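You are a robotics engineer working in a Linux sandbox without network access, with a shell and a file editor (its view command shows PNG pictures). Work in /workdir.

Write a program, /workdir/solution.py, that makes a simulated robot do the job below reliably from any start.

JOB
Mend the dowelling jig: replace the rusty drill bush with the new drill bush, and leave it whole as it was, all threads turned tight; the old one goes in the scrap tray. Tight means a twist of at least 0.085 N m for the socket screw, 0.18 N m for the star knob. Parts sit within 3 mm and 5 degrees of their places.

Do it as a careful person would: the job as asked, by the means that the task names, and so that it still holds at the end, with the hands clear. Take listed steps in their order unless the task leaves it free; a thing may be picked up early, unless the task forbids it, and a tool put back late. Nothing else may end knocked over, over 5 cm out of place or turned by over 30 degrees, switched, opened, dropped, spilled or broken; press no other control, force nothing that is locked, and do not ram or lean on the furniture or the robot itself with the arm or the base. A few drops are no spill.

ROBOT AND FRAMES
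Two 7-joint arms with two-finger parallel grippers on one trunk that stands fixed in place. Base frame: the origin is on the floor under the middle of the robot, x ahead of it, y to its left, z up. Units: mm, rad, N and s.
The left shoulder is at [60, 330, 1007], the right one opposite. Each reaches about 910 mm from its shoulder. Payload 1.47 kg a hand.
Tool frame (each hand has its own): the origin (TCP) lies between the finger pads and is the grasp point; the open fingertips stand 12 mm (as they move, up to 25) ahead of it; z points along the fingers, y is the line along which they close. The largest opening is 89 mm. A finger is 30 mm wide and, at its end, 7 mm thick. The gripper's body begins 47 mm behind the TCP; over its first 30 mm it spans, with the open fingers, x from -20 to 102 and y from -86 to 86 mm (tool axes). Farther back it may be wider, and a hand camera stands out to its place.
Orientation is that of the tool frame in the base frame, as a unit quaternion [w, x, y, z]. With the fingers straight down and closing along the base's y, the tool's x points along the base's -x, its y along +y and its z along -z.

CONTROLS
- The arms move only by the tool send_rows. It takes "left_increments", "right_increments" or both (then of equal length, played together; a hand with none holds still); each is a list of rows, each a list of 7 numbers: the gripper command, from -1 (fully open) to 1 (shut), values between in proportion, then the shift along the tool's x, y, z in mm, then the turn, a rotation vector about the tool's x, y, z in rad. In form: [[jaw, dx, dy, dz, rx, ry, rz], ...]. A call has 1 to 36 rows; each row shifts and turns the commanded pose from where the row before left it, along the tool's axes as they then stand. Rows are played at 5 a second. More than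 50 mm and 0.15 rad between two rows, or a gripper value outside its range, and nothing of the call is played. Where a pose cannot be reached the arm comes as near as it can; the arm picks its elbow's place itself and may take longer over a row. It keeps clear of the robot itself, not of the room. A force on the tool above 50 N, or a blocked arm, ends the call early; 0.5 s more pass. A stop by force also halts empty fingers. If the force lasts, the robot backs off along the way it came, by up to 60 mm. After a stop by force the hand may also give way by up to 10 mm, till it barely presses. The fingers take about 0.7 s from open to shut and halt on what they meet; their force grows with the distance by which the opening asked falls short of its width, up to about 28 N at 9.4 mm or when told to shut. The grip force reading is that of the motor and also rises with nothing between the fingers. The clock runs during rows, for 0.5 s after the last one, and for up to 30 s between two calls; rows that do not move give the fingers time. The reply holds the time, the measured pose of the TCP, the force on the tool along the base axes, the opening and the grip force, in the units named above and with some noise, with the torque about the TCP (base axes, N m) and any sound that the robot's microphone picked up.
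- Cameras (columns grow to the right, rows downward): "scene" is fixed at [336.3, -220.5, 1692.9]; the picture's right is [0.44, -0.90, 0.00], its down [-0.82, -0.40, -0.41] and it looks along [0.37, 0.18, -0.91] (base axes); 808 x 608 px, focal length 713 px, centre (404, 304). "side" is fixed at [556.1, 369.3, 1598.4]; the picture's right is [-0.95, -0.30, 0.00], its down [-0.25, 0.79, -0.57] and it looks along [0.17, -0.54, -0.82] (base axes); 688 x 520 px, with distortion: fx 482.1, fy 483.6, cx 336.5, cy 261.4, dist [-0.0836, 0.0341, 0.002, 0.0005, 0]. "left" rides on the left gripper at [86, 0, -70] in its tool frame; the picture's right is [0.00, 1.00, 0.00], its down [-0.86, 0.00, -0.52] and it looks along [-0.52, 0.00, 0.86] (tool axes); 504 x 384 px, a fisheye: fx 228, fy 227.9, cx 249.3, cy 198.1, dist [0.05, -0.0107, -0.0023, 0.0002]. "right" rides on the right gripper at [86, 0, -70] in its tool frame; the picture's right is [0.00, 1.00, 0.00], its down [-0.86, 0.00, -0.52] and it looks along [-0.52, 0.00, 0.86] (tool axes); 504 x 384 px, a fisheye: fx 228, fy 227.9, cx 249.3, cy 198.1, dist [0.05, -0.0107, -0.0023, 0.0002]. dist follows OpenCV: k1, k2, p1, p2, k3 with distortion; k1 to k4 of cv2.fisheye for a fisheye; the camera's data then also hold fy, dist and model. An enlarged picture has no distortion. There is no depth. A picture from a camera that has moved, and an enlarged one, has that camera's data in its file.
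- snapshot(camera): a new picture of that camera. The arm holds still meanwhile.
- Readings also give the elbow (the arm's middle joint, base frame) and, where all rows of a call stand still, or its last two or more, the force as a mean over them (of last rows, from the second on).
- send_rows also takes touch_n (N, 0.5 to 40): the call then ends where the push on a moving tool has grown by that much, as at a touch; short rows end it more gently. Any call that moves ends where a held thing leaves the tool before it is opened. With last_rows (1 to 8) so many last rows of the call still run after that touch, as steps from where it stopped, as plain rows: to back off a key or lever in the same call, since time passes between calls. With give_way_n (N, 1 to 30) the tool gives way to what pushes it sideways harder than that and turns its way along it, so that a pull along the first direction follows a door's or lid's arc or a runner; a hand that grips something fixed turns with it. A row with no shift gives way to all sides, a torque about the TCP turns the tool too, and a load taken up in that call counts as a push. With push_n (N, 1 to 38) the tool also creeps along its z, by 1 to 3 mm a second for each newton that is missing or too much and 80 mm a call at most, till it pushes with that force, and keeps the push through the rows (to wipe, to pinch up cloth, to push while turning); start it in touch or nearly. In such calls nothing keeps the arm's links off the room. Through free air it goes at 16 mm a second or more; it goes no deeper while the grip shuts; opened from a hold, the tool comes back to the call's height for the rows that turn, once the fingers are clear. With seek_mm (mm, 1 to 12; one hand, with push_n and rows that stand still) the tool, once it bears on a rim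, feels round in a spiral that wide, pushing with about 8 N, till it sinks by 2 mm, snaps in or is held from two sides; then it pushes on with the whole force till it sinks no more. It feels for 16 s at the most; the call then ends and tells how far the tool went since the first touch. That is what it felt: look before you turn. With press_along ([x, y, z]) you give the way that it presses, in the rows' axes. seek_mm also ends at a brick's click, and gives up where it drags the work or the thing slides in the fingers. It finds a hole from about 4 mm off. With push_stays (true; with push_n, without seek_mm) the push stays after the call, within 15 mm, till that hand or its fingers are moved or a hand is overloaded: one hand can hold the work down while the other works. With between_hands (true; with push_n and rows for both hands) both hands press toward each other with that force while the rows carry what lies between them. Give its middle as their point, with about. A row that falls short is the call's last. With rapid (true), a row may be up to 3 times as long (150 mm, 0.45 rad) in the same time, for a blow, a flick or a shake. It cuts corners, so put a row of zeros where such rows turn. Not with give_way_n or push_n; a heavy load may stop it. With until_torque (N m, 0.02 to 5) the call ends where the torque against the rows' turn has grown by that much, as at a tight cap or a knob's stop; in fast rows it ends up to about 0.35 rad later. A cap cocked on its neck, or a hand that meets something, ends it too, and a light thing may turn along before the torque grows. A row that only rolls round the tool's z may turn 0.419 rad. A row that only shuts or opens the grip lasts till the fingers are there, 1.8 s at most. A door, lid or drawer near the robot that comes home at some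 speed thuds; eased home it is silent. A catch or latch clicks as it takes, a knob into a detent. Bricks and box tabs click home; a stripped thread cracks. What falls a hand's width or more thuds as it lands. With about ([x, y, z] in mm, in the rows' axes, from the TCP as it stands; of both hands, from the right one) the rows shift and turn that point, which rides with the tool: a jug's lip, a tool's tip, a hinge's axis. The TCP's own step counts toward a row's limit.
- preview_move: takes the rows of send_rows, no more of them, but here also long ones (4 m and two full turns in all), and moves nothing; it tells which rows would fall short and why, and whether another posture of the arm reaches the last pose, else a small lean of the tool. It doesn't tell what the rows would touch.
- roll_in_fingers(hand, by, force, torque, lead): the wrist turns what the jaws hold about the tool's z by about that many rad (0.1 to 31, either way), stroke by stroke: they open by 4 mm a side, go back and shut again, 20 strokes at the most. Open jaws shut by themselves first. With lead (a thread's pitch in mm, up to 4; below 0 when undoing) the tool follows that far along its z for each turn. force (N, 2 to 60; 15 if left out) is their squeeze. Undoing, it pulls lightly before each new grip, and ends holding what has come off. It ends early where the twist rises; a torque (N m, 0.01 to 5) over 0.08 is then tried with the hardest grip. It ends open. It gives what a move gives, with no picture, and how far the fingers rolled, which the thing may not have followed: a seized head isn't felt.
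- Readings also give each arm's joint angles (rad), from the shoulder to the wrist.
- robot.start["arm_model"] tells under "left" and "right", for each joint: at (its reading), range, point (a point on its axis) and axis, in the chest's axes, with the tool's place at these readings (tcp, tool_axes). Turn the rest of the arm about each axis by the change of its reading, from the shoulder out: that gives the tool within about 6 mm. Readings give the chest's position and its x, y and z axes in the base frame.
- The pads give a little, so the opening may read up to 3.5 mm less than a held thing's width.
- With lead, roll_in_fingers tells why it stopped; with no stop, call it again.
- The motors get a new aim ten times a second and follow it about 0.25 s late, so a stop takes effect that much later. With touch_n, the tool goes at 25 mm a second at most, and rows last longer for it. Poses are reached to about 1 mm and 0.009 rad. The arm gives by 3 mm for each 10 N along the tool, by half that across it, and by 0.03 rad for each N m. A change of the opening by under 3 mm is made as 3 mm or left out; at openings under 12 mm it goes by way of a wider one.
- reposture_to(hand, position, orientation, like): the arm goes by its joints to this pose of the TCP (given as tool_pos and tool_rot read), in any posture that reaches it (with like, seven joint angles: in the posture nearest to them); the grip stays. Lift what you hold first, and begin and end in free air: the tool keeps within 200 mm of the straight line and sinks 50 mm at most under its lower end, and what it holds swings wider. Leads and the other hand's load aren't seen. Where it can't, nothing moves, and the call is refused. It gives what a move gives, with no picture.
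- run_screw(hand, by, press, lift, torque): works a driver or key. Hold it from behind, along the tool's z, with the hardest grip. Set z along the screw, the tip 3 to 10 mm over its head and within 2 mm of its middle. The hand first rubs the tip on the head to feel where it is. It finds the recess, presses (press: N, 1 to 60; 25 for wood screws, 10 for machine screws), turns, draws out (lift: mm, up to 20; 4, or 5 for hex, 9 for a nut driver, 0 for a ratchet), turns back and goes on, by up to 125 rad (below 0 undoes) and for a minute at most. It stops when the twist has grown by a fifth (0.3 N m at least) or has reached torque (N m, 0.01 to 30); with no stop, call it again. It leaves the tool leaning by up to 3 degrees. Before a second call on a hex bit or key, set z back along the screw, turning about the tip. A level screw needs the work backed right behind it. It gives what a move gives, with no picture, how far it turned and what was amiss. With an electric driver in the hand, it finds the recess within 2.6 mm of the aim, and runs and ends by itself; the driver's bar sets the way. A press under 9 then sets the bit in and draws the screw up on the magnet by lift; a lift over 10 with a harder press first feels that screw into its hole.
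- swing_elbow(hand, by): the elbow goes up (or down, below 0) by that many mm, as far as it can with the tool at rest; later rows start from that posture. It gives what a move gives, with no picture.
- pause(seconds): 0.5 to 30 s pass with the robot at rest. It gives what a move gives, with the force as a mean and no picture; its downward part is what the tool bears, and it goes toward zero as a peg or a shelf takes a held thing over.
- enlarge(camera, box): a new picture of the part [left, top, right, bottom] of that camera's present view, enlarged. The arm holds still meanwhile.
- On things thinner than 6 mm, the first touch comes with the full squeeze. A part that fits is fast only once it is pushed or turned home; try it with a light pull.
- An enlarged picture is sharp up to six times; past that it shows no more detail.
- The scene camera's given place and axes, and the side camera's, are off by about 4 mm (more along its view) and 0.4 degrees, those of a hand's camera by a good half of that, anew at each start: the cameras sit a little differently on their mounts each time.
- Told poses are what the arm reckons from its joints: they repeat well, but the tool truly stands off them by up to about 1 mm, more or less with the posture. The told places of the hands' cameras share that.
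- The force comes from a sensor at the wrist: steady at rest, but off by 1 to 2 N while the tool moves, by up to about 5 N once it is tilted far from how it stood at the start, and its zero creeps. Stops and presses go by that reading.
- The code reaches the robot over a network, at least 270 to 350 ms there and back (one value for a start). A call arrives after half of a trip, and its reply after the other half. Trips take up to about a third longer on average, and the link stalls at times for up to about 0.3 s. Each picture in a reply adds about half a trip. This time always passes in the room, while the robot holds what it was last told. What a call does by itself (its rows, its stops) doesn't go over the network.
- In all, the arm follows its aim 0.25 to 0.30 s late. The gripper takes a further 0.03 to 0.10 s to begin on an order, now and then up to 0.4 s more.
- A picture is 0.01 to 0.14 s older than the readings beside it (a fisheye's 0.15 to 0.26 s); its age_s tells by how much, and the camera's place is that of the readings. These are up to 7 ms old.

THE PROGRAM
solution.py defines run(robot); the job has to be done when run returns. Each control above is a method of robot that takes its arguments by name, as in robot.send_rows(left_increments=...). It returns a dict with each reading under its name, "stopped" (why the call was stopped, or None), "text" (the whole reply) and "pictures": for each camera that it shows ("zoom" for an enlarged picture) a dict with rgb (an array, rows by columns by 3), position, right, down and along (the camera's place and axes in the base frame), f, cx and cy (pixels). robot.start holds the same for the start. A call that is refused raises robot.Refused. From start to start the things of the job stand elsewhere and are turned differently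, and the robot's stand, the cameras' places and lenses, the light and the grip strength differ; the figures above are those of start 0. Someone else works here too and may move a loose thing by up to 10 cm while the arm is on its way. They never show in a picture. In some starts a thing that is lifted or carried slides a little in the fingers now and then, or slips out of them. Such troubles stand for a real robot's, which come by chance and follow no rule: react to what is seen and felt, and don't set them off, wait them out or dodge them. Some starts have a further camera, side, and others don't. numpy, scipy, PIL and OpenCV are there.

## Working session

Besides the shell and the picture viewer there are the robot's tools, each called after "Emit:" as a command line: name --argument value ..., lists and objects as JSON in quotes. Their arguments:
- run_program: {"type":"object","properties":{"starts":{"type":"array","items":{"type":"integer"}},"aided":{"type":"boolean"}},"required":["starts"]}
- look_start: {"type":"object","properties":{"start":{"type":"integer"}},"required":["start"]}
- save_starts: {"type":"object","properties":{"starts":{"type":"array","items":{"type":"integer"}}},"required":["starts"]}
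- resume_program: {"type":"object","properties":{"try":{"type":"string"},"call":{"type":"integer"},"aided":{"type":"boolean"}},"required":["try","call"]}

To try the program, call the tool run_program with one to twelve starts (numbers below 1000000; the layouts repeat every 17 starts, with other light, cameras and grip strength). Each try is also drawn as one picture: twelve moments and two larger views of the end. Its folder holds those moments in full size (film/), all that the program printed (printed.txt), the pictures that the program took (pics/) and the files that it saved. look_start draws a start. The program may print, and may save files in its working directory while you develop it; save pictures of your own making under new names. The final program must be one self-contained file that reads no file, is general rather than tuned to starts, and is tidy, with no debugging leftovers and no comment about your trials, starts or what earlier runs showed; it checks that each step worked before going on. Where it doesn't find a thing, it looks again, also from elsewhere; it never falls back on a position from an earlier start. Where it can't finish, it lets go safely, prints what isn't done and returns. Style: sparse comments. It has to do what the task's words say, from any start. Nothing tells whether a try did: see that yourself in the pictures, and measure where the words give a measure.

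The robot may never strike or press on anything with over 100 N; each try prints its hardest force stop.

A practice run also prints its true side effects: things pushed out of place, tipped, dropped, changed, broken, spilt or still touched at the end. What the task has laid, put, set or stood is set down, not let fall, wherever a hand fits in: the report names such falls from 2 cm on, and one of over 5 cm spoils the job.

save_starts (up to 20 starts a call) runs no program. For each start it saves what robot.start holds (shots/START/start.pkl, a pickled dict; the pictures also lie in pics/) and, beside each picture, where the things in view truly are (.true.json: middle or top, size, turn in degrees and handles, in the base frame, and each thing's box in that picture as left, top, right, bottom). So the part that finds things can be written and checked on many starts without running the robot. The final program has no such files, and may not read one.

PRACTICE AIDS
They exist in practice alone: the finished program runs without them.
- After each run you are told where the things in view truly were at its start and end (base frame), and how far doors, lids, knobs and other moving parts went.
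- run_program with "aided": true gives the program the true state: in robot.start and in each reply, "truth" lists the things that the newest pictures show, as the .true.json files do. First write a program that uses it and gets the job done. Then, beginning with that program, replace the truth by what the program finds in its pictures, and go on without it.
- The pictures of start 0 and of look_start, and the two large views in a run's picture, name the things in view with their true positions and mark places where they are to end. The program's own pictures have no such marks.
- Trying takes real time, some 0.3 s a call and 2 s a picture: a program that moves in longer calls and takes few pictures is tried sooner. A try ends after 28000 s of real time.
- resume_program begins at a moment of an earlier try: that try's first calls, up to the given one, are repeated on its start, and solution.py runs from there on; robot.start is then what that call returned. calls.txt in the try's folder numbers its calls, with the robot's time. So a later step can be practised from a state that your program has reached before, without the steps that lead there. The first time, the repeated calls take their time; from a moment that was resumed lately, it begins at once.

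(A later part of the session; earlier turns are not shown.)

```bash
cd /workdir && cat src/e_bench.py
```

```text
# ---------------------------------------------------------------- knowing where things are

MAT, BENCH = 749.0, 740.0
SURE = 0.6          # share of an outline that must be seen to believe a pose
QUARTER = PI / 2


class Bench:
    """The things on the bench, and the looking that keeps their poses true."""

    def __init__(self, robot):
        self.link = Link(robot)
        self.right, self.left = Arm(self.link, 'right'), Arm(self.link, 'left')
        self.fixed = {name: np.eye(4) for name in ('scene', 'side') if name in robot.start['pictures']}
        lengthwise, crosswise, sixfold = (0, PI), (QUARTER, -QUARTER), np.arange(6) * PI / 3
        anyhow = np.arange(72) * PI / 36
        lying = (0, QUARTER - 0.15, QUARTER + 0.09, PI)
        bush_grips = [Grip((0, 0, 33), 14, 6, anyhow, 7), Grip((0, 0, 36.5), 14, 3.5, anyhow, 8),
                      Grip((0, 0, 22), 20, 6, anyhow, 8), Grip((0, 0, 20), 40, 5, lengthwise, 14, -QUARTER),
                      Grip((0, 0, 7), 14, 5, anyhow[::2], 8)]
        self.board = Part('board', board_shape(), 2 * PI)
        self.holder = Part('screw holder', holder_shape(), PI)
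        self.block = Part('key block', block_shape(), PI)
        self.tray = Part('scrap tray', tray_shape(), PI, is_yellow)
        self.key = Part('hex key', key_shape(), PI, is_red,
                        [Grip((0, 0, 102), 20, 19, lengthwise, 20), Grip((0, 0, 102), 76, 6, crosswise)], 40,
                        (QUARTER - 0.07, QUARTER), [(0, QUARTER + a) for a in (-0.5, -0.28, 0.25, 0.5, 0.8)])
        self.body = Part('jig', body_shape(), 2 * PI, is_painted,
                         [Grip((u, 0, 24), 56, 5, lengthwise, 16) for u in (-42, 42)])
        self.plate = Plate('keeper plate', plate_shape(), 2 * PI, None, [Grip((0, 0, 5), 52, 3, lengthwise)], 33)
        self.bar = Part('stop bar', bar_shape(), PI, is_red,
                        [Grip((0, 0, 8), 18, 0.5, lengthwise, 9), Grip((0, 0, 8), 16, -2, lengthwise, 9, -QUARTER)],
                        23, (0, 0.68, QUARTER), grid((0.3, 0.6), (0, QUARTER)))
        self.knob = Part('star knob', knob_shape(), PI / 3, None,
                         [Grip((0, 0, 15), 28, 7, sixfold, 11), Grip((0, 0, 15), 31, 7, sixfold + PI / 6, 11)], 7,
                         (0, 0.92, QUARTER, PI))
        self.screws = [Part('socket screw', screw_shape(), 0, None,
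                            [Grip((6.5 * np.sign(u), 0, 23), 10, 1.4, lengthwise, 5), Grip((0, 0, 23), 10, 1.4, anyhow, 8)],
                            20, (QUARTER - 0.1, PI)) for u, _ in SCREW_SEATS]
        self.bushes = [Part('drill bush', bush_shape(), 0, None, bush_grips, 20, lying) for _ in BUSH_SEATS]
        self.new = Part('new bush', bush_shape(), 0, None, bush_grips, 20, lying)
        self.key.middle, self.plate.screws = self.key.grips[0].point, self.screws
        seats = [(self.key, self.block, frame((0, 0, 5), QUARTER)), (self.plate, self.body, frame((0, 0, 34))),
                 (self.bar, self.body, frame((*STUD, 44))), (self.knob, self.body, frame((*STUD, 60))),
                 *((screw, self.plate, frame((*at, -10))) for screw, at in zip(self.screws, SCREW_SEATS)),
                 *((bush, self.body, frame((*at, 10))) for bush, at in zip(self.bushes, BUSH_SEATS))]
        for part, *seat in seats:
            part.parent, part.offset = part.seat = seat
        self.fittings = {self.holder: (-70, 250, 0), self.block: (-72, -250, 0), self.tray: (85, -250, 0)}
        self.parts = [self.board, *self.fittings, self.body, self.new] + [part for part, _, _ in seats]

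    def root(self, part):
        while isinstance(part.parent, Part) and part is not self.key:
            part = part.parent
        return part

    def known(self, *without):
        return [p for p in self.parts if self.board.offset is not None and not self.root(p).lost
                and not any(p.rides_on(other) for other in without)]

    def figure(self, part):
        """The shape of a part with all that rides on it."""
        def within(p):
            return np.eye(4) if p is part else within(p.parent) @ p.offset
        shape = Shape()
        for p in self.parts:
            if p.rides_on(part):
                shape.add(p.shape, within(p), outlined=p is part or p is not self.key)
        return shape

    def relief(self, *without, kept=()):
        held = [arm.held for arm in (self.left, self.right) if arm.held]
        things = [(p.shape, p.pose) for p in self.known(*without, *held)]
        things += [(Shape(50).box(200, 440, 0, 260, (345, 0)), self.board.pose), *kept]      # the leaflet's stand
        return Relief([Shape().add(shape, T, False) for shape, T in things], BENCH)

    def zoom(self, camera, points, *subjects):
        """A view from a hand (an Arm) or a fixed camera, with all but its subjects as cover."""
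        if isinstance(camera, Arm):
            view = camera.picture(points)
        else:
            picture = self.link.enlarge(camera, self.link.robot.start['pictures'][camera], points)
            view = View(picture, self.fixed[camera] @ camera_pose(picture), Shape())
        for part in self.known(*subjects):
            view.cover.add(part.shape, part.pose, False)
        return view

    @staticmethod
    def around(points, margin):
        return (points[:, None] + margin * grid((-1, 1), (-1, 1), [0])).reshape(-1, 3)

    def rate(self, view, part, shape, T):
        share = 1.0 if part.colour is None or part is self.body else view.colour_share(shape, T, part.colour)
        return view.score(shape, T) * min(1.0, 0.3 + 10 * share)

    def match(self, view, part, T, radius=8.0, turn=0.12, ways=FLAT):
        """The best (rating, pose) of a part near an expected pose."""
        shape = self.figure(part)
        middle = carry(T, shape.skin.mean(0))
        size = norm(carry(T, shape.skin)[:, :2] - middle[:2], axis=1).max()
        step = max(radius / 9, 0.7)
        turns = [0] if not part.period and tilt_of(T) < 0.3 else spread(-turn, turn, 1.5 * step / size)
        found = view.sweep(shape, [twist([0, 0, 0], a * UP, middle) @ T for a in turns], radius, step)
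        poses = [fit([view], shape, F, ways, 1.5 * step + 0.5) for _, F in found[:2]]
        return max(((self.rate(view, part, shape, F), F) for F in poses), key=lambda f: f[0], default=(0, T))

    def scan(self, view, part, centre, radius):
        """Likely (rating, pose) of a part lying anyhow within a radius, best first."""
        shape, relief = self.figure(part), self.relief(part, self.key)
        size = np.ptp(shape.skin, axis=0).max()
        step, cell = np.clip(size / 30, 1.5, 4), max(24, size / 2.5)
        if part.colour:
            mask = part.colour(*view.rgb.astype(float).transpose(2, 0, 1))
        else:
            mask = np.hypot(*(norm(g, axis=2) for g in view.slopes(1))) > 0.07
        mask = mask.astype(np.uint8)
        for _, corners, _, size_of in view.cover.solids:
            if size_of < 100 and part is not self.body and corners[:, 2].max() > MAT + 5:
                hull = cv2.convexHull(np.clip(view.project(corners)[0], -3000, 3000).astype(np.int32))
                cv2.fillConvexPoly(mask, hull, 0)
                cv2.polylines(mask, [hull], True, 0, 5)
        total = cv2.integral(np.pad(mask, 100))
        span, found = spread(-radius, radius, cell), []
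        for xy in centre[:2] + grid(span, span):
            floor = min(relief.under(xy), MAT + 44)
            pixel, scale = view.project(np.array([*xy, floor + 15]))
            if not view.inside(pixel):
                continue
            (u, v), r = pixel.astype(int) + 100, min(int(0.7 * cell / scale), 99)
            if (total[v + r, u + r] + total[v - r, u - r] - total[v + r, u - r] - total[v - r, u + r]) * scale < 25:
                continue
            floors = {floor, min(floor, MAT)} if part is not self.body else {MAT}
            poses = [part.resting(rest, xy, yaw, z) for rest, yaw, z in part.postures(3.5 * step / size, floors, MAT)]
            found += view.sweep(shape, poses, 0.6 * cell, step)[:4]
        found = [(merit, T) for merit, T in found if relief.buried(carry(T, shape.skin), MAT + 5) < 0.12]
        poses = [fit([view], shape, T, FLAT, 1.5 * step) for _, T in distinct(found, shape, 4)[:24]]
        return distinct([(self.rate(view, part, shape, T), T) for T in poses], shape, 1)

    def locate_board(self):
        """The board's pose, and the fixed camera that shows it."""
        middle, shape = np.array([720, -100, MAT]), board_shape()
        for part, at in self.fittings.items():
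            shape.add(part.shape, frame(at))
        for camera in self.fixed:
            view = self.zoom(camera, self.around(middle[None], 420), *self.parts)
            found = view.sweep(shape, [frame(middle, yaw) for yaw in spread(-0.3, 0.3, 0.025)], 240, 6)
            T = fit([view], shape, found[0][1], FLAT, 9)
            if view.score(shape, T) > 0.35:
                return T, camera
        raise Trouble('the board was not found')

    def place_board(self, T):
        self.board.pose = T
        for part, at in self.fittings.items():
            part.pose = T @ frame(at)

    def follow_board(self):
        """If the board has slid, take all that stands on it to have gone along."""
        old, (new, _) = self.board.pose, self.locate_board()
        if norm(carry(new, self.board.shape.skin) - carry(old, self.board.shape.skin), axis=1).max() > 6:
            for part in self.parts:
                if part.parent is None and (abs(carry(inv(old), part.pose[:3, 3])[:2]) < [155, 320]).all():
                    part.pose = new @ inv(old) @ part.pose

    def survey(self):
        """Find the board and the jig on it."""
        T, camera = self.locate_board()
        self.place_board(T)
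        self.body.pose, self.new.pose = T, T @ frame((45, 290, 0))
        self.body.lost = self.new.lost = True
        view = self.zoom(camera, carry(T, self.board.shape.skin), self.body)
        for rating, T in self.scan(view, self.body, T[:3, 3], 340)[:1]:
            if rating > SURE:
                self.body.pose, self.body.lost = T, False
```

```bash
cd /workdir && cat src/f_hands.py
```

```text
# ---------------------------------------------------------------- handling things

LEANS = np.radians(np.arange(-180, 180, 10))


class Plan:
    """An arm, its grasp in the part's frame, the part's goal, and by how much the grasp is too shallow."""

    def __init__(self, arm, grip, grasp, goal, shallow):
        self.arm, self.grip, self.grasp, self.goal, self.shallow = arm, grip, grasp, goal, shallow


class Handler(Bench):
    """Finds, takes, carries and puts down."""
    SAFE = MAT + 120    # an empty hand travels above this

    def parking(self, arm):
        return arm.posed(arm.shoulder * [1, 1, 0] + [520, -210 * arm.side, 980])

    def park(self, arm):
        if apart(arm.pose, self.parking(arm)) > 30:
            self.travel(arm, self.parking(arm))

    def leave(self):
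        self.park(self.right)
        self.park(self.left)

    def hand(self, arm, opening=0):
        points = hand_points(round(max(arm.width, opening)))
        if arm.held:
            points = np.vstack([points, carry(arm.held.offset, self.figure(arm.held).skin)])
        return points

    def go(self, arm, goal, opening=0):
        self.park(self.left if arm is self.right else self.right)
        self.travel(arm, goal, 0 if arm.held else opening)

    def travel(self, arm, goal, opening=0):
        """Rise, pass over whatever is in the way and come down; a load is carried low, slowly and by feel."""
        relief, points, start = self.relief(), self.hand(arm, opening), arm.pose
        poses = [start] + arm.between(start, goal, 9, 0.046)
        over = 7 if arm.held else 12
        need = np.array([T[2, 3] + over - relief.clearance(points, T, 12) for T in poses])
        need = np.array([need[max(i - 2, 0):i + 3].max() for i in range(len(need))])
        if not arm.held and norm(goal[:2, 3] - start[:2, 3]) > 30:
            need = np.maximum(need, self.SAFE)
        index = np.arange(len(poses))
        level = np.linspace(start[2, 3], goal[2, 3], len(poses))
        if arm.held:
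            level = np.maximum(start[2, 3] - 9 * index, goal[2, 3] - 9 * index[::-1]).clip(level.min())
        heights = np.maximum(level, (need - 9 * abs(index[:, None] - index)).max(1))
        route = [raised(poses[i], heights[i] - poses[i][2, 3]) for i in sorted({*index[::3], index[-1]})]
        rows = []
        if heights[0] > start[2, 3] + 0.01:
            rows = arm.rows_through(arm.between(start, route[0], 25, 0.1)) + arm.rest_rows()
        if opening:
            arm.set_jaw(opening)
        rows += arm.rows_through(route[1:], route[0])
        if heights[-1] > goal[2, 3] + 0.01:
            rows += arm.rest_rows() + arm.rows_through(arm.between(route[-1], goal, 20, 0.1), route[-1])
        arm.arrive(arm.send(rows, touch_n=8) if arm.held else arm.send(rows), goal)

    def clear_over(self, arm, T):
        """A pose, raised as far as the hand and its load need to be clear of things."""
        return raised(T, max(8 - self.relief().clearance(self.hand(arm), T, 12), 0))

    @staticmethod
    def lookout(point, height, arms, roll=0.0, back=60):
        """An arm, and its pose for a look at a point with the fingers about so far short of it."""
        for short, lean in sorted(grid(spread(-40, 200, 20), (0, 0.36)), key=lambda w: abs(w[0] - back) + 130 * w[1]):
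            for arm in arms:
                pos = carry(arm.posed((*point[:2], height), roll), (-short, 0, 0))
                T = arm.posed(pos, roll, unit(lean * arm.outward(pos, -UP) - UP))
                if arm.spare(T) > 15 and norm((pos - arm.shoulder)[:2]) > 470 + 250 * lean:
                    return arm, T
        return None, None

    def arms_for(self, point):
        near = self.right.spare(self.right.posed((*point[:2], MAT + 150))) > -40
        return [self.right, self.left] if near or point[1] < 0 else [self.left, self.right]

    def see(self, arm, part):
        """Measure a part from where the hand is."""
        part = self.root(part)
        if not (self.measure(arm, part, 8, 0.12) or self.measure(arm, part, 24, 0.3)):
            part.lost = True
            raise Trouble(f'the {part.name} is not where it was')

    def measure(self, arm, part, radius, turn):
        outline = carry(part.pose, self.figure(part).skin)
        view = self.zoom(arm, self.around(outline, radius), part)
        rating, T = self.match(view, part, part.pose, radius, turn, STANDING if part.seated else FLAT)
        if rating > SURE:
            part.pose = T
        return rating > SURE

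    def refine(self, arm, part):
        """A close look at one part of the jig; gives whether it is there."""
        view = self.zoom(arm, self.around(carry(part.pose, part.shape.skin), 6), part)
        ways = FLAT if part.period else SHIFT
        poses = [part.pose]
        if part is self.plate and part.seated:       # loose, it may tip over the edges of the bushes' collars
            poses += [self.body.pose @ part.seat[1] @ frame(roll=-tip) for tip in (0, 0.05, 0.1)]
        T = max((fit([view], part.shape, T, ways, 2.0) for T in poses), key=lambda T: view.score(part.shape, T))
        if view.score(part.shape, T) > 0.4:
            part.pose = T
            return True
        return False

    def search(self, part):
        """Look for a part near its last place, then farther off and from other sides."""
        self.leave()
        self.follow_board()
        middle = np.array([*carry(part.pose, part.middle)[:2], MAT])
        tiles = middle + 230 * np.array([(0, -1, 0), (0, 1, 0), (1, 0, 0), (-1, 0, 0), (0, -2, 0)])
        looks = [(middle, source) for source in ('scene', 0.0, 'side', 2.0, -2.0)]
        for centre, source in looks + [(tile, source) for source in ('scene', 0.0) for tile in tiles]:
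            if source in self.fixed:
                self.leave()
            elif isinstance(source, str):
                continue
            else:
                source, T = self.lookout(centre, MAT + 230, self.arms_for(centre), source, 0)
                if source is None:
                    continue
                self.go(source, T, 89)
            view = self.zoom(source, self.around(centre[None], 130), part)
            for rating, T in self.scan(view, part, centre, 130)[:2]:
                if rating > 0.45 and self.confirm(part, T):
                    return
        raise Trouble(f'the {part.name} was not found')

    def guesses(self, part, T, relief):
        """How a part may lie about a pose: fallen straight from it, a little cocked, or in any posture."""
        middle, low = carry(T, part.middle), carry(T, part.shape.skin)[:, 2].min()
        turns = [(0, 0, 0)] + [0.2 * way * T[:3, axis] for way in (-1, 1) for axis in (0, 1) if part.seat]
        poses = [twist(-drop * UP, turn, middle) @ T for drop in spread(0, max(low - MAT, 0), 4) for turn in turns]
        floors = set(relief.under(self.around(middle[None], 14)).clip(max=low + 10)) | {min(relief.under(middle), MAT)}
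        postures = part.postures(7 / np.ptp(part.shape.skin, axis=0).max(), floors, MAT)
        return poses + [part.resting(rest, middle[:2], yaw, floor) for rest, yaw, floor in postures]

    def confirm(self, part, near):
        """Tell from close by how a part lies about a pose; off the floor, that takes more than one side."""
        shape, relief, views, poses = self.figure(part), self.relief(part), [], []
        points, middle = carry(near, shape.skin), carry(near, part.middle)
        guesses = self.guesses(part, near, relief)
        box = self.around(np.vstack([carry(T, shape.skin[::9]) for T in guesses[::5]]), 14)

        def merit(T):
            ratings = sorted(self.rate(view, part, shape, fit([view], shape, T, SHIFT, 1)) for view in views)
            sunk = carry(T, part.shape.skin)[:, 2].min() < min(relief.under(carry(T, part.middle)), MAT) - 3
            return np.mean(ratings[-2:]) - 0.1 * (sunk or relief.clearance(part.shape.skin, T, 4) > 3)
        for roll in (0.0, 2.0, -2.0):
            arm, goal = self.lookout(middle, max(points[:, 2].max() + 45, MAT + 150), self.arms_for(middle), roll, 0)
            if arm is None:
                continue
            self.go(arm, goal, 89)
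            view = self.zoom(arm, box, part)
            views.append(view)
            poses += [fit([view], shape, T, FLAT, 3) for _, T in view.sweep(shape, guesses, 16, 1.8)[:30]]
            fitted = poses if len(views) == 1 else [fit(views, shape, T, FREE, 4, part.middle) for T in poses]
            rating, T = max(((merit(T), T) for T in fitted), key=lambda f: f[0], default=(0, near))
            if rating > 0.8 and (len(views) > 1 or carry(T, part.shape.skin)[:, 2].min() < MAT + 1):
                break
        if views and rating > SURE + (0.1 if len(views) == 1 else 0.03):
            self.adopt(part, T)
        return not part.lost

    def adopt(self, part, T):
        """Take a lost part to be at a pose: caught in its seat, in one of its rests, or propped up."""
        if part.period and tilt_of(T) < 0.5:
            T = T @ frame(yaw=part.period * round(wrap(yaw_of(part.pose) - yaw_of(T)) / part.period))
        part.pose, part.lost = T, False
        if part.caught():
            return part.attach(part.seat[0])
        laid = self.laid(part)
        if norm(laid[2, :3] - T[2, :3]) < 0.12 and abs(carry(laid - T, part.middle)[2]) < 3:
            part.pose = laid

    def find(self, part):
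        part = self.root(part)
        if part.lost:
            part.attach(None)
            if not self.confirm(part, part.pose):
                self.search(part)

    def inspect(self, arm):
        """Measure how the held part sits in the fingers; it seldom slides along their width."""
        part, point = arm.held, arm.held_grip.point
        if part is self.key and tilt_of(part.pose) < 0.3:
            return self.inspect_key(arm)
        shape, turns = self.figure(part), np.kron(np.eye(2), arm.pose[:3, :3])
        for radius, ways in ((3, turns[:, 1:]), (12, turns[:, 1:]), (12, turns)):
            view = self.zoom(arm, self.around(carry(part.pose, shape.skin), radius + 2), part)
            moves = grid(spread(-radius, radius, radius / 3), spread(-radius, radius, radius / 2) / 40)
            poses = [arm.pose @ twist([0, 0, dz], [0, turn, 0], carry(part.offset, point)) @ part.offset
                     for dz, turn in moves]
            found = view.sweep(shape, poses, 1 if ways is not turns else radius, radius / 5)[:4]
            poses = [fit([view], shape, T, ways, 1.5, point) for T in [part.pose] + [T for _, T in found]]
            ratings = [view.score(shape, T) - 0.03 * norm(carry(T - part.pose, point)) ** 0.5 for T in poses]
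            if max(ratings) > SURE:
                part.pose = poses[np.argmax(ratings)]
                return
        raise Trouble(f'the {part.name} sits badly in the fingers')

    def inspect_key(self, arm):
        """Find the held key's tip; the key pivots between the pads."""
        key, shape = self.key, key_tip_shape()
        for radius in (6, 20):
            view = self.zoom(arm, self.around(carry(key.pose, [(0, 0, -4), (0, 0, 30)]), radius + 3), key)
            pivot = carry(key.pose, arm.held_grip.point)
            poses = [twist([0, 0, 0], arm.pose[:3, 1] * a, pivot) @ key.pose for a in spread(-radius, radius, 4) / 100]
            for _, T in view.sweep(shape, poses, 2.8, 0.4)[:1]:
                T = fit([view], shape, T, SHIFT, 0.8)
                if view.score(shape, T) > SURE:
                    turn = np.cross(unit(key.pose[:3, 3] - pivot), unit(T[:3, 3] - pivot))
                    key.pose = twist([0, 0, 0], turn, pivot) @ key.pose
                    return
        raise Trouble('the tip of the key is not seen')

    @staticmethod
    def grasps(part, arm, leans, roll, most_cant):
        """(cost, grip, heading, lean) for the ways that a hand can come at a part, best first."""
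        found = []
        for rank, grip in enumerate(part.grips):
            for heading, lean in grid(grip.headings, leans):
                T = part.pose @ grip.tool(heading, lean)
                slope, cant = np.arccos(np.clip(-T[2, 2], -1, 1)), abs(T[2, 1])
                if slope < 0.92 and cant < most_cant and arm.reaches(T, 45):
                    cost = 12 * slope + 20 * cant + 3 * rank + abs(arm.roll(T) - roll) + arm.strain(T)
                    found.append((cost, grip, heading, lean))
        return sorted(found, key=lambda f: f[0])

    @staticmethod
    def crowding(grip, T, relief):
        """A cost that grows as things come close to the hand; infinite where it does not fit."""
        cost = np.inf
        for margin in (1, 2, 3, 4):
            if any(relief.clearance(hand_points(width), T, margin) < 0.5 for width in (grip.opening, grip.width)):
                break
            cost = 2.0 * (4 - margin)
        return cost

    def best_goal(self, arm, grip, grasp, goals, relief, roll=0.0, least=np.inf):
        best = None
        for cost, goal in goals:
            if cost >= least:
                break
            T = goal @ grasp
            cost += 0.5 * abs(arm.roll(T) - roll) + 6 * np.arccos(np.clip(-T[2, 2], -1, 1)) + arm.strain(T)
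            if cost < least and T[2, 2] < -0.6 and arm.reaches(T, 30):
                cost += self.crowding(grip, T, relief)
                if cost < least:
                    best, least = goal, cost
        return least, best

    def plan(self, part, goals, arms, leans=(0.0,), roll=0.0, most_cant=0.2):
        """The cheapest arm, grasp and goal with which a part can be taken and put, or None."""
        relief, best, least = self.relief(part), None, np.inf
        for rank, arm in enumerate(arms):
            for cost, grip, heading, lean in self.grasps(part, arm, leans, roll, most_cant):
                cost += 4 * rank
                if cost >= least:
                    break
                depths = spread(min(grip.depth, 3.5), grip.depth, 1)[::-1]
                for depth, aside in grid(depths, [0, 7, -7] if abs(lean) > 0.01 else [0]):
                    grasp = grip.tool(heading, lean, depth, aside)
                    crowding = self.crowding(grip, part.pose @ grasp, relief)
                    if crowding < np.inf and grip.spans(part.shape, grasp):
                        cost += crowding + min(grip.depth - depth, 4) / 2
                        more, goal = self.best_goal(arm, grip, grasp, goals, relief, roll, least - cost)
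                        if goal is not None:
                            best, least = Plan(arm, grip, grasp, goal, grip.depth - depth), cost + more
                        break
        return best

    def spots(self, part, rest, height=0):
        """Free places for a part that leave room for the larger ones still on the jig."""
        kept = []
        for larger in (self.plate, self.bar):
            if larger is part:
                break
            if larger.seated:
                kept += [(larger.shape, T) for _, T in self.free_places(larger, np.eye(4), kept)[:1]]
        places = self.free_places(part, rest, kept) or self.free_places(part, rest, [])
        return [(cost, raised(T, height)) for cost, T in places]

    def free_places(self, part, rest, kept):
        """(cost, pose) of places on the mat in easy reach of the right hand, best first."""
        relief, here, found = self.relief(part, kept=kept), part.pose, []
        room = relief.room(MAT)
        places = carry(self.board.pose, grid(spread(-150, 150, 10), spread(-310, 310, 10), [0]))
        reach = norm((places - self.right.shoulder)[:, :2], axis=1)
        places = places[(reach > 490) & (reach < 690) & (room[relief.cells(places)] > 20)]
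        outward = unit((places - self.right.shoulder)[:, :2])
        near_key = np.maximum(130 - norm((places - self.block.pose[:3, 3])[:, :2], axis=1), 0)
        for turn in np.arange(-12, 12) * PI / 12:
            T = part.resting(rest, np.zeros(2), yaw_of(here) + turn, MAT)
            foot = carry(T, part.shape.skin)[::3] * [1, 1, 0]
            free = room[relief.cells(places[:, None] + foot)].min(0)
            cost = (norm((places - here[:3, 3])[:, :2], axis=1) / 40 + abs(turn) * (part.period > 2)
                    + np.maximum(36 - free, 0) / 2.5 + near_key / 10 + 1e3 * (free < 12))
            cost += 8 * (norm(T[:2, 2]) + outward @ T[:2, 2])       # a lying part points its top at the hand
            found += [(cost[i], frame((*places[i, :2], 0)) @ T) for i in np.argsort(cost)[:12] if cost[i] < 1e3]
        return sorted(found, key=lambda f: f[0])

    def approach(self, part, choose):
        """Plan, look from over the part, and bring the open fingers round it; gives the plan."""
        for _ in range(3):
            self.find(part)
            plan = choose()
            if plan is None:
                raise Trouble(f'there is no way to take the {part.name}')
            arm, T = plan.arm, part.pose @ plan.grasp
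            rise = max(self.SAFE - T[2, 3], 45)
            while rise > 45 and arm.spare(raised(T, rise)) < 8:
                rise -= 5
            self.go(arm, raised(T, rise), max(plan.grip.opening, 60))
            self.see(arm, part)
            if apart(T, part.pose @ plan.grasp) < 10:
                break
        if part is not self.root(part):
            self.refine(arm, part)
        T = part.pose @ plan.grasp
        over = self.clear_of(part, T, 4)
        arm.set_jaw(plan.grip.opening)
        arm.move(over, 20)
        arm.settle(over, within=max(0.7, (plan.grip.opening - plan.grip.width) / 9))
        arm.idle, deeper = arm.force, min(plan.shallow, 3)
        if arm.feel(T @ frame((0, 0, deeper)), 2.5 if deeper else 4) > deeper + 2.5:
            raise Trouble(f'the fingers met something over the {part.name}')
        return plan

    def take(self, part, choose):
        """Grasp a part, and draw it out if it is in its seat."""
        plan = self.approach(part, choose)
        arm, seated = plan.arm, part.seated
        arm.shut(part, plan.grip)
        arm.hold(part, plan.grip)
        if seated:
            if tilt_of(part.pose) > 0.02:
                arm.move(frame(part.pose[:3, 3] + 0.5 * UP, yaw_of(part.pose)) @ inv(part.offset))
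            self.draw_out(arm, part.travel + 4)
        return plan

    def draw_out(self, arm, rise):
        """Lift the held part straight up, easing it where it binds; what is held fast is left."""
        part, low, binds = arm.held, arm.pose, 0
        for _ in range(14):
            risen = arm.pose[2, 3] - low[2, 3]
            if risen > rise - 1.5:
                return
            stopped = arm.send(arm.shift_rows(min(rise - risen, 11) * UP, 3), touch_n=5)
            load = arm.force - arm.idle
            bound = load[2] < -4
            binds += bound
            if binds > 2:
                break
            if stopped or bound:
                back = bound * (arm.pose[2, 3] - low[2, 3] - max(risen - 2, 0))
                arm.send(arm.shift_rows((load * [0.3, 0.3, 0]).clip(-1, 1) - back * UP, 3))
        arm.move(low, 4)
        self.let_go(arm, lost=True)
        raise Stuck(f'the {part.name} is stuck')

    def put(self, arm, goal):
        """Set the held part down by feel."""
        T = goal @ inv(arm.held.offset)
        self.go(arm, raised(T, 17 if arm.held is self.plate else 8))
        room = self.relief().clearance(hand_points(round(arm.width)), T, 1)
        arm.feel(raised(T, -np.clip(room + 2, 0, 12)), 2, 3)
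        self.let_go(arm)

    def let_go(self, arm, parent=None, lost=False):
        part = arm.held
        arm.release(arm.held_grip.opening, parent)
        part.lost = lost
        self.withdraw(arm, part)
        if parent is None and not lost:
            part.pose = self.laid(part)

    def clear_of(self, part, T, gap):
        """A tool pose drawn back along its fingers until their tips are a gap short of the part."""
        points = carry(inv(T) @ part.pose, self.figure(part).skin)
        return T @ frame((0, 0, points[:, 2].min() - tip_ahead(20) - gap))

    def withdraw(self, arm, part):
        arm.move(self.clear_of(part, arm.pose, 12), 15)

    def laid(self, part):
        """A part's pose in the rest that is nearest to how it stands."""
        T = part.pose
        middle = carry(T, part.middle)[:2]
        rest = max(part.rests, key=lambda R: R[2, 2] * T[2, 2] + norm(R[2, :2]) * norm(T[2, :2]))
        yaw = yaw_of(T) if abs(rest[2, 2]) > 0.9 else np.arctan2(T[1, 2], T[0, 2]) - np.arctan2(rest[1, 2], rest[0, 2])
        return part.resting(rest, middle, yaw, min(self.relief(part).under(middle), MAT + 4))

    def set_aside(self, arm):
        """Put the held part on a free place, in the rest that suits the grasp best."""
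        part = arm.held
        for height, rest in product((0, 8), part.rests):
            _, goal = self.best_goal(arm, arm.held_grip, inv(part.offset), self.spots(part, rest, height), self.relief())
            if goal is not None:
                return self.put(arm, goal)
        raise Trouble(f'there is no room for the {part.name}')

    def handy(self, part):
        """Whether a part stands upright and clear on the mat, in reach of the right hand."""
        if part.parent is not None or tilt_of(part.pose) > 0.1:
            return False
        clear = self.relief(part).clearance(part.shape.skin, raised(part.pose, 3), 8) > 0
        return clear and self.plan(part, [(0, part.pose)], [self.right]) is not None

    def shift(self, part):
        """Take a part to a free place, as near upright as one grasp can bring it."""
        def plans():
            yield self.plan(part, self.spots(part, part.rests[0]), [self.right])
            for cant, rest, height in product((0.2, 0.5), part.rests[:3], (0, 8)):
                yield self.plan(part, self.spots(part, rest, height), [self.right, self.left], LEANS, most_cant=cant)
        plan = self.take(part, lambda: next(filter(None, plans()), None))
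        self.put(plan.arm, plan.goal)

    def fetch(self, part):
        """Bring a part, however it lies, to stand handy."""
        self.find(part)
        for _ in range(5):
            if self.handy(part):
                return
            self.shift(part)
        raise Trouble(f'the {part.name} could not be stood up')
```

```bash
cd /workdir && sed -n 1,360p src/g_job.py
```

```text
# ---------------------------------------------------------------- threads

class Turner:
    """The hand, turning something about an axis through a point of the tool; threads have a pitch of 1 mm."""

    def __init__(self, arm, about, axis=UP):
        self.arm, self.about, self.axis = arm, about, axis
        self.tare()

    def tare(self):
        self.idle = self.arm.force, self.arm.torque

    @property
    def load(self):
        return self.arm.force - self.idle[0]

    @property
    def twist(self):
        """The twist that resists a clockwise turn, in N m."""
        lever = self.arm.pose[:3, :3] @ self.about / 1000
        return (self.arm.torque - self.idle[1] - np.cross(lever, self.load)) @ -self.arm.pose[:3, :3] @ self.axis

    def roll(self, angle, most, lead=1.0, **options):
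        """Gives the angle that was turned, and whether the twist stopped it."""
        arm, first = self.arm, self.arm.turn
        stopped = arm.send(arm.roll_rows(angle, self.about, lead * angle / (2 * PI), most, self.axis), **options)
        return arm.turn - first, bool(stopped)

    def tighten(self, torque):
        """Turn on in small steps until the twist, read at rest, is reached; gives whether it was."""
        for _ in range(40):
            lack = torque - self.twist
            if lack <= 0:
                return True
            step = min(np.clip(1.5 * lack, 0.03, 0.25), self.arm.ROLL + 0.1 - self.arm.turn)
            if step < 0.02:
                break
            self.roll(step, 0.08)
        return False

    def give_way(self, rate):
        """Move with a load from the side, by so many mm for each newton."""
        self.arm.send(self.arm.shift_rows((self.load * [rate, rate, 0]).clip(-1.5, 1.5)))


class Thread(Turner):
    """A knob or screw between the fingers, turned stroke by stroke."""

    def __init__(self, arm, part, grip):
        super().__init__(arm, carry(inv(arm.pose), part.pose[:3, 3]) * [1, 0, 0] * (grip.point[0] != 0))
        self.part, self.grip = part, grip
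        self.centre = np.append(part.pose[:2, 3], (part.pose @ grip.tool(0))[2, 3])
        # An off-centre grip keeps the fingers clear of the next bush over this much roll.
        free = 2.0 if grip.point[0] else 2 * PI
        self.ends = {way: np.clip(arm.turn + way * free, -arm.ROLL, arm.ROLL) for way in (-1, 1)}

    def regrip(self, way):
        arm = self.arm
        back = self.ends[-way] - arm.turn
        if self.part.period:
            back = self.part.period * np.trunc(back / self.part.period)
        arm.set_jaw(self.grip.opening)
        drop = arm.pose[2, 3] - self.centre[2]
        if arm.send(arm.rest_rows() + arm.roll_rows(back, self.about, drop) + arm.rest_rows(2)):
            raise Trouble(f'the fingers met something beside the {self.part.name}')
        self.tare()
        here = carry(arm.pose, self.about)
        miss, tilt = self.centre - here, np.cross(UP, arm.pose[:3, 2])
        if norm(miss) > 0.9 or norm(tilt) > 0.015:
            arm.follow([twist(0.8 * miss, tilt, here) @ arm.pose])
        arm.shut(self.part, self.grip)

    def stroke(self, way, most=0.4, **options):
        """Turn as far as the wrist goes; gives the turns made and whether the twist stopped it."""
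        part = self.part
        angle, stopped = self.roll(self.ends[way] - self.arm.turn, most, 'push_n' not in options, **options)
        if self.arm.width < self.grip.width - 4:
            raise Trouble(f'the fingers slid off the {part.name}')
        if part.seated:
            height = (part.offset - part.seat[1])[2, 3]
            rise = np.clip(height - angle / (2 * PI), 0, part.travel if part.period else THREAD) - height
            part.offset = raised(part.offset, rise) @ frame(yaw=-angle * (part.period > 0))
        return abs(angle) / (2 * PI), stopped

    def is_free(self):
        """Try with a light pull."""
        arm, low = self.arm, self.arm.pose[2, 3]
        arm.send(arm.shift_rows(3 * UP, 2) + arm.rest_rows(2))
        free = self.load[2] > -1.4 and arm.pose[2, 3] > low + 1
        arm.send(arm.shift_rows(-2.5 * UP if free else -3 * UP))
        return free


class Socket(Turner):
    """The held key over a screw's socket, turned stroke by stroke."""
    OFFSETS = [(0, 0), (0.7, 0), (-0.7, 0), (0, 0.7), (0, -0.7), (1.4, 0), (-1.4, 0)]
    PLAY = 0.26         # of the key in the socket, in rad

    def __init__(self, arm, head):
        super().__init__(arm, arm.held.offset[:3, 3], -arm.held.offset[:3, 2])
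        self.head, self.way = np.array(head), 1

    @property
    def depth(self):
        return self.head[2] - carry(self.arm.pose, self.about)[2]

    @property
    def inside(self):
        return 2.4 < self.depth < 5.3

    def hover(self, offset=(0, 0)):
        arm, key = self.arm, self.arm.held
        goal = frame(self.head + 2.5 * UP, yaw_of(key.pose)) @ inv(key.offset)
        arm.settle(goal @ frame((*offset, 0)), self.about)
        self.tare()

    def touch(self):
        """Lower the tip until it bears; gives whether it does."""
        way = 6 - self.depth
        return bool(self.arm.send(self.arm.shift_rows(-way * UP, int(way) + 1), touch_n=2))

    def enter(self, way):
        """Set the key in, with the wrist free to turn that way."""
        arm = self.arm
        for offset in self.OFFSETS:
            self.leave()
            back = PI / 3 * np.trunc((-way * (arm.ROLL - 0.3) - arm.turn) * 3 / PI)
            if back:
                self.roll(back, 0.145, 0)
            self.hover(offset)
            self.touch()
            self.way = way
            for _ in range(3):
                if not self.inside and self.roll(1.15 * way, 0.09, 0, push_n=4, until_torque=0.04)[1]:
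                    self.roll(-0.5 * way * self.PLAY, 0.04, 0, push_n=4)
                if self.depth < 0.8:
                    break
            if self.inside:
                return arm.press(6)
        raise Trouble('the key does not find the socket')

    def leave(self):
        """Take the load off the key and draw it out; it binds while it bears on a flank."""
        arm = self.arm
        if self.depth > -1:
            arm.press()
        for turn in (-0.55, 0.2, -0.4, 0.6, -0.2):
            way = self.depth + 2.5
            if way < 1.5:
                return
            if self.depth > 2:
                self.roll(turn * self.way * self.PLAY, 0.08, 0)
                self.give_way(0.3)
            arm.send(arm.shift_rows(way * UP, int(way) + 1) + arm.rest_rows(2), touch_n=3)
            if self.load[2] < -2:
                self.touch()
        raise Trouble('the key binds in the socket')


# ---------------------------------------------------------------- the job

class Job(Handler):
    SCREW_TORQUE, KNOB_TORQUE = 0.14, 0.26

    def __init__(self, robot):
        super().__init__(robot)
        self.old = self.home = None
        self.turned = {part: 0.0 for part in (self.knob, *self.screws)}
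        self.seized = set()

    def unfold(self):
        for arm in (self.left, self.right):
            arm.unfold(self.parking(arm))
        self.survey()

    def sight(self, arm, part):
        """Learn how a hand's camera sits, from three sides of a still part."""
        views, poses, tools = [], [], []
        self.find(part)
        way = (part.pose[:3, 3] - arm.shoulder) * [1, 1, 0]
        spot = arm.shoulder + unit(way) * np.clip(norm(way), 480, 670)
        for roll in (-2.1, 0.0, 2.1):
            self.go(arm, arm.posed((*spot[:2], MAT + 146), roll), 89)
            view = self.zoom(arm, self.around(carry(part.pose, self.figure(part).skin), 20), part)
            rating, T = self.match(view, part, part.pose, 20, 0.15, LEVEL)
            if rating < SURE:
                part.lost = True
                raise Trouble(f'the {part.name} is not where it was')
            views, poses, tools = views + [view], poses + [T], tools + [arm.pose]
        T, mend = calibrate(views, tools, self.figure(part), poses)
        if min(view.score(self.figure(part), T) for view in views) < SURE:
            raise Trouble(f'the views of the {part.name} do not agree')
        arm.mend, bias = frame((0, 0, T[2, 3] - MAT)) @ mend @ arm.mend, arm.bias
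        arm.learn_mount()
        part.pose = frame(bias - arm.bias) @ raised(T, MAT - T[2, 3])

    def align(self):
        """Learn the right hand's camera on the jig, and the fixed cameras from it."""
        body = self.body
        self.sight(self.right, body)
        self.leave()
        for camera in self.fixed:
            view = self.zoom(camera, self.around(carry(body.pose, body.shape.skin), 45), body)
            rating, T = self.match(view, body, body.pose, 24, 0.04)
            if rating > SURE:
                self.fixed[camera] = body.pose @ inv(T) @ self.fixed[camera]
        self.place_board(self.locate_board()[0])
        self.home = body.pose

    def find(self, part):
        before = self.body.pose if self.body.lost and self.home is not None else None
        super().find(part)
        if before is not None:
            self.home = self.body.pose @ inv(before) @ self.home

    def level(self):
        """Learn the right hand's true height by a touch on the knob."""
        arm = self.right
        self.arrange()
        self.go(arm, arm.posed(carry(self.knob.pose, (0, 0, 90))), 89)
        self.see(arm, self.body)
        goal = arm.posed(carry(self.knob.pose, (0, 0, 22 + tip_ahead(14))))
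        arm.set_jaw(14)
        arm.move(raised(goal, 8), 15)
        if arm.feel(raised(goal, -7), 1.5, 2.5) < 1:
            raise Trouble('the knob was not felt')
        error = goal[2, 3] - arm.pose[2, 3]
        arm.sag, arm.mend = arm.sag + error, frame((0, 0, error)) @ arm.mend
        arm.move(raised(arm.pose, 12))

    def leeway(self, T):
        """By how much the jig, at this pose, lies within the right hand's reach and clear of the key."""
        points = carry(T, [(*at, 0) for at in (*SCREW_SEATS, STUD)])[:, :2]
        reach = norm(points - self.right.shoulder[:2], axis=1)
        handle = carry(self.block.pose, [(0, y, 0) for y in (-30, 0, 30)])[:, :2]
        return min(692 - reach.max(), reach.min() - 480, norm(points[:, None] - handle, axis=2).min() - 108)

    def slid(self, move):
        """The jig's pose after a move (x, y, turn)."""
        return twist((*move[:2], 0), move[2] * UP, self.body.pose[:3, 3]) @ self.body.pose

    def move_to(self, T):
        return np.array([*(T - self.body.pose)[:2, 3], wrap(yaw_of(T) - yaw_of(self.body.pose))])

    def drag(self, moves, gap):
        """Slide the jig by the first of the moves whose way is clear."""
        body = self.body

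        def choose():
            relief = self.relief(body)
            room, foot = relief.room(MAT), body.shape.skin[body.shape.skin[:, 2] < 1]

            def free(move):
                return room[relief.cells(carry(self.slid(move), foot))].min()
            now = free(np.zeros(3))
            clear = (move for move in moves() if all(free(move * k) >= min(gap, now + 2 * k * gap - 1)
                                                     for k in np.linspace(1, 0.125, 8)))
            goals = [(0.3 * i, self.slid(move)) for i, move in zip(range(40), clear)]
            return self.plan(body, goals, [self.right, self.left])
        plan = self.take(body, choose)
        arm, move = plan.arm, self.move_to(plan.goal)
        route = [raised(self.slid(move * k), 0.6) @ inv(body.offset)
                 for k in spread(0, 1, 5 / norm(move * [1, 1, 100]))[1:]]
        blocked = False
        while route and not blocked and arm.send(arm.rows_through(route) + arm.rest_rows(3), touch_n=13):
            blocked = norm(arm.force - arm.idle) > 8
            route = route[np.argmin([apart(T, arm.pose) for T in route]) + 1:]
        self.let_go(arm)
        self.see(arm, body)
        if blocked:
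            self.leave()
            self.follow_board()
            raise Trouble('the jig does not slide freely')

    def arrange(self):
        """Have the jig where the right hand can work on it."""
        def moves():
            moves = grid(spread(-140, 140, 10), spread(-140, 140, 10), spread(-0.4, 0.4, 0.2))
            for move in moves[np.argsort(norm(moves * [1, 1, 80], axis=1))]:
                if self.leeway(self.slid(move)) > 10:
                    yield move
        self.find(self.body)
        if self.leeway(self.body.pose) < 0:
            self.drag(moves, 10)

    def return_jig(self):
        self.find(self.body)
        if norm(self.move_to(self.home) * [1, 1, 100]) > 25:
            self.drag(lambda: (self.move_to(self.home) * k for k in np.arange(10, 3, -1) / 10), 3)

    def thread(self, part, way):
        """Bring the fingers round a knob or screw of the jig."""
        self.arrange()
        roll = -2.4 * way if part.period else 0.0
        plan = self.approach(part, lambda: self.plan(part, [(0, part.pose)], [self.right], roll=roll))
        return Thread(self.right, part, plan.grip)

    def undo(self, part):
        """Turn a knob or screw until a pull finds it free; the fingers stay shut on it."""
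        thread = self.thread(part, -1)
        for _ in range(15):
            thread.regrip(-1)
            self.turned[part] += thread.stroke(-1)[0]
            if self.turned[part] > 4.5 and thread.is_free():
                part.undone = True
                return thread
        self.seized.add(part)
        raise Trouble(f'the {part.name} does not come free')

    def remove_knob(self):
        arm, knob = self.right, self.knob
        self.find(knob)
        if knob.seated:
            thread = self.undo(knob)
            rise = np.clip(arm.pose[2, 3] - thread.centre[2], 0, 2)
            height = (self.body.pose @ knob.seat[1])[2, 3] + knob.travel + rise / 2
            knob.pose = frame((*arm.pose[:2, 3], height), yaw_of(arm.pose))
            arm.hold(knob, thread.grip)
            self.draw_out(arm, 11)
            self.see(arm, self.body)
            self.set_aside(arm)
        self.fetch(knob)

    def lift_off(self, part):
        self.find(part)
        if part.seated:
            self.arrange()
        self.fetch(part)

    def free_screws(self):
        for screw in self.screws:
            if screw in self.seized:
                self.crack(screw)
            if not screw.undone:
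                self.return_key()
                thread = self.undo(screw)
                self.right.release(thread.grip.opening)
                self.withdraw(self.right, screw)

    def remove_plate(self):
        self.find(self.plate)
        if self.plate.seated:
            self.free_screws()
        try:
            self.lift_off(self.plate)
        except Stuck:
            for screw in self.screws:
                screw.undone, screw.offset = False, raised(screw.seat[1], THREAD)
            raise

    def pick_rusty(self):
        self.arrange()
        for roll in (0.0, 2.0, -2.0):
            arm, T = self.lookout(self.body.pose[:3, 3], MAT + 140, [self.right], roll)
            if arm is None:
                continue
            self.go(arm, T, 89)
            self.see(arm, self.body)
```

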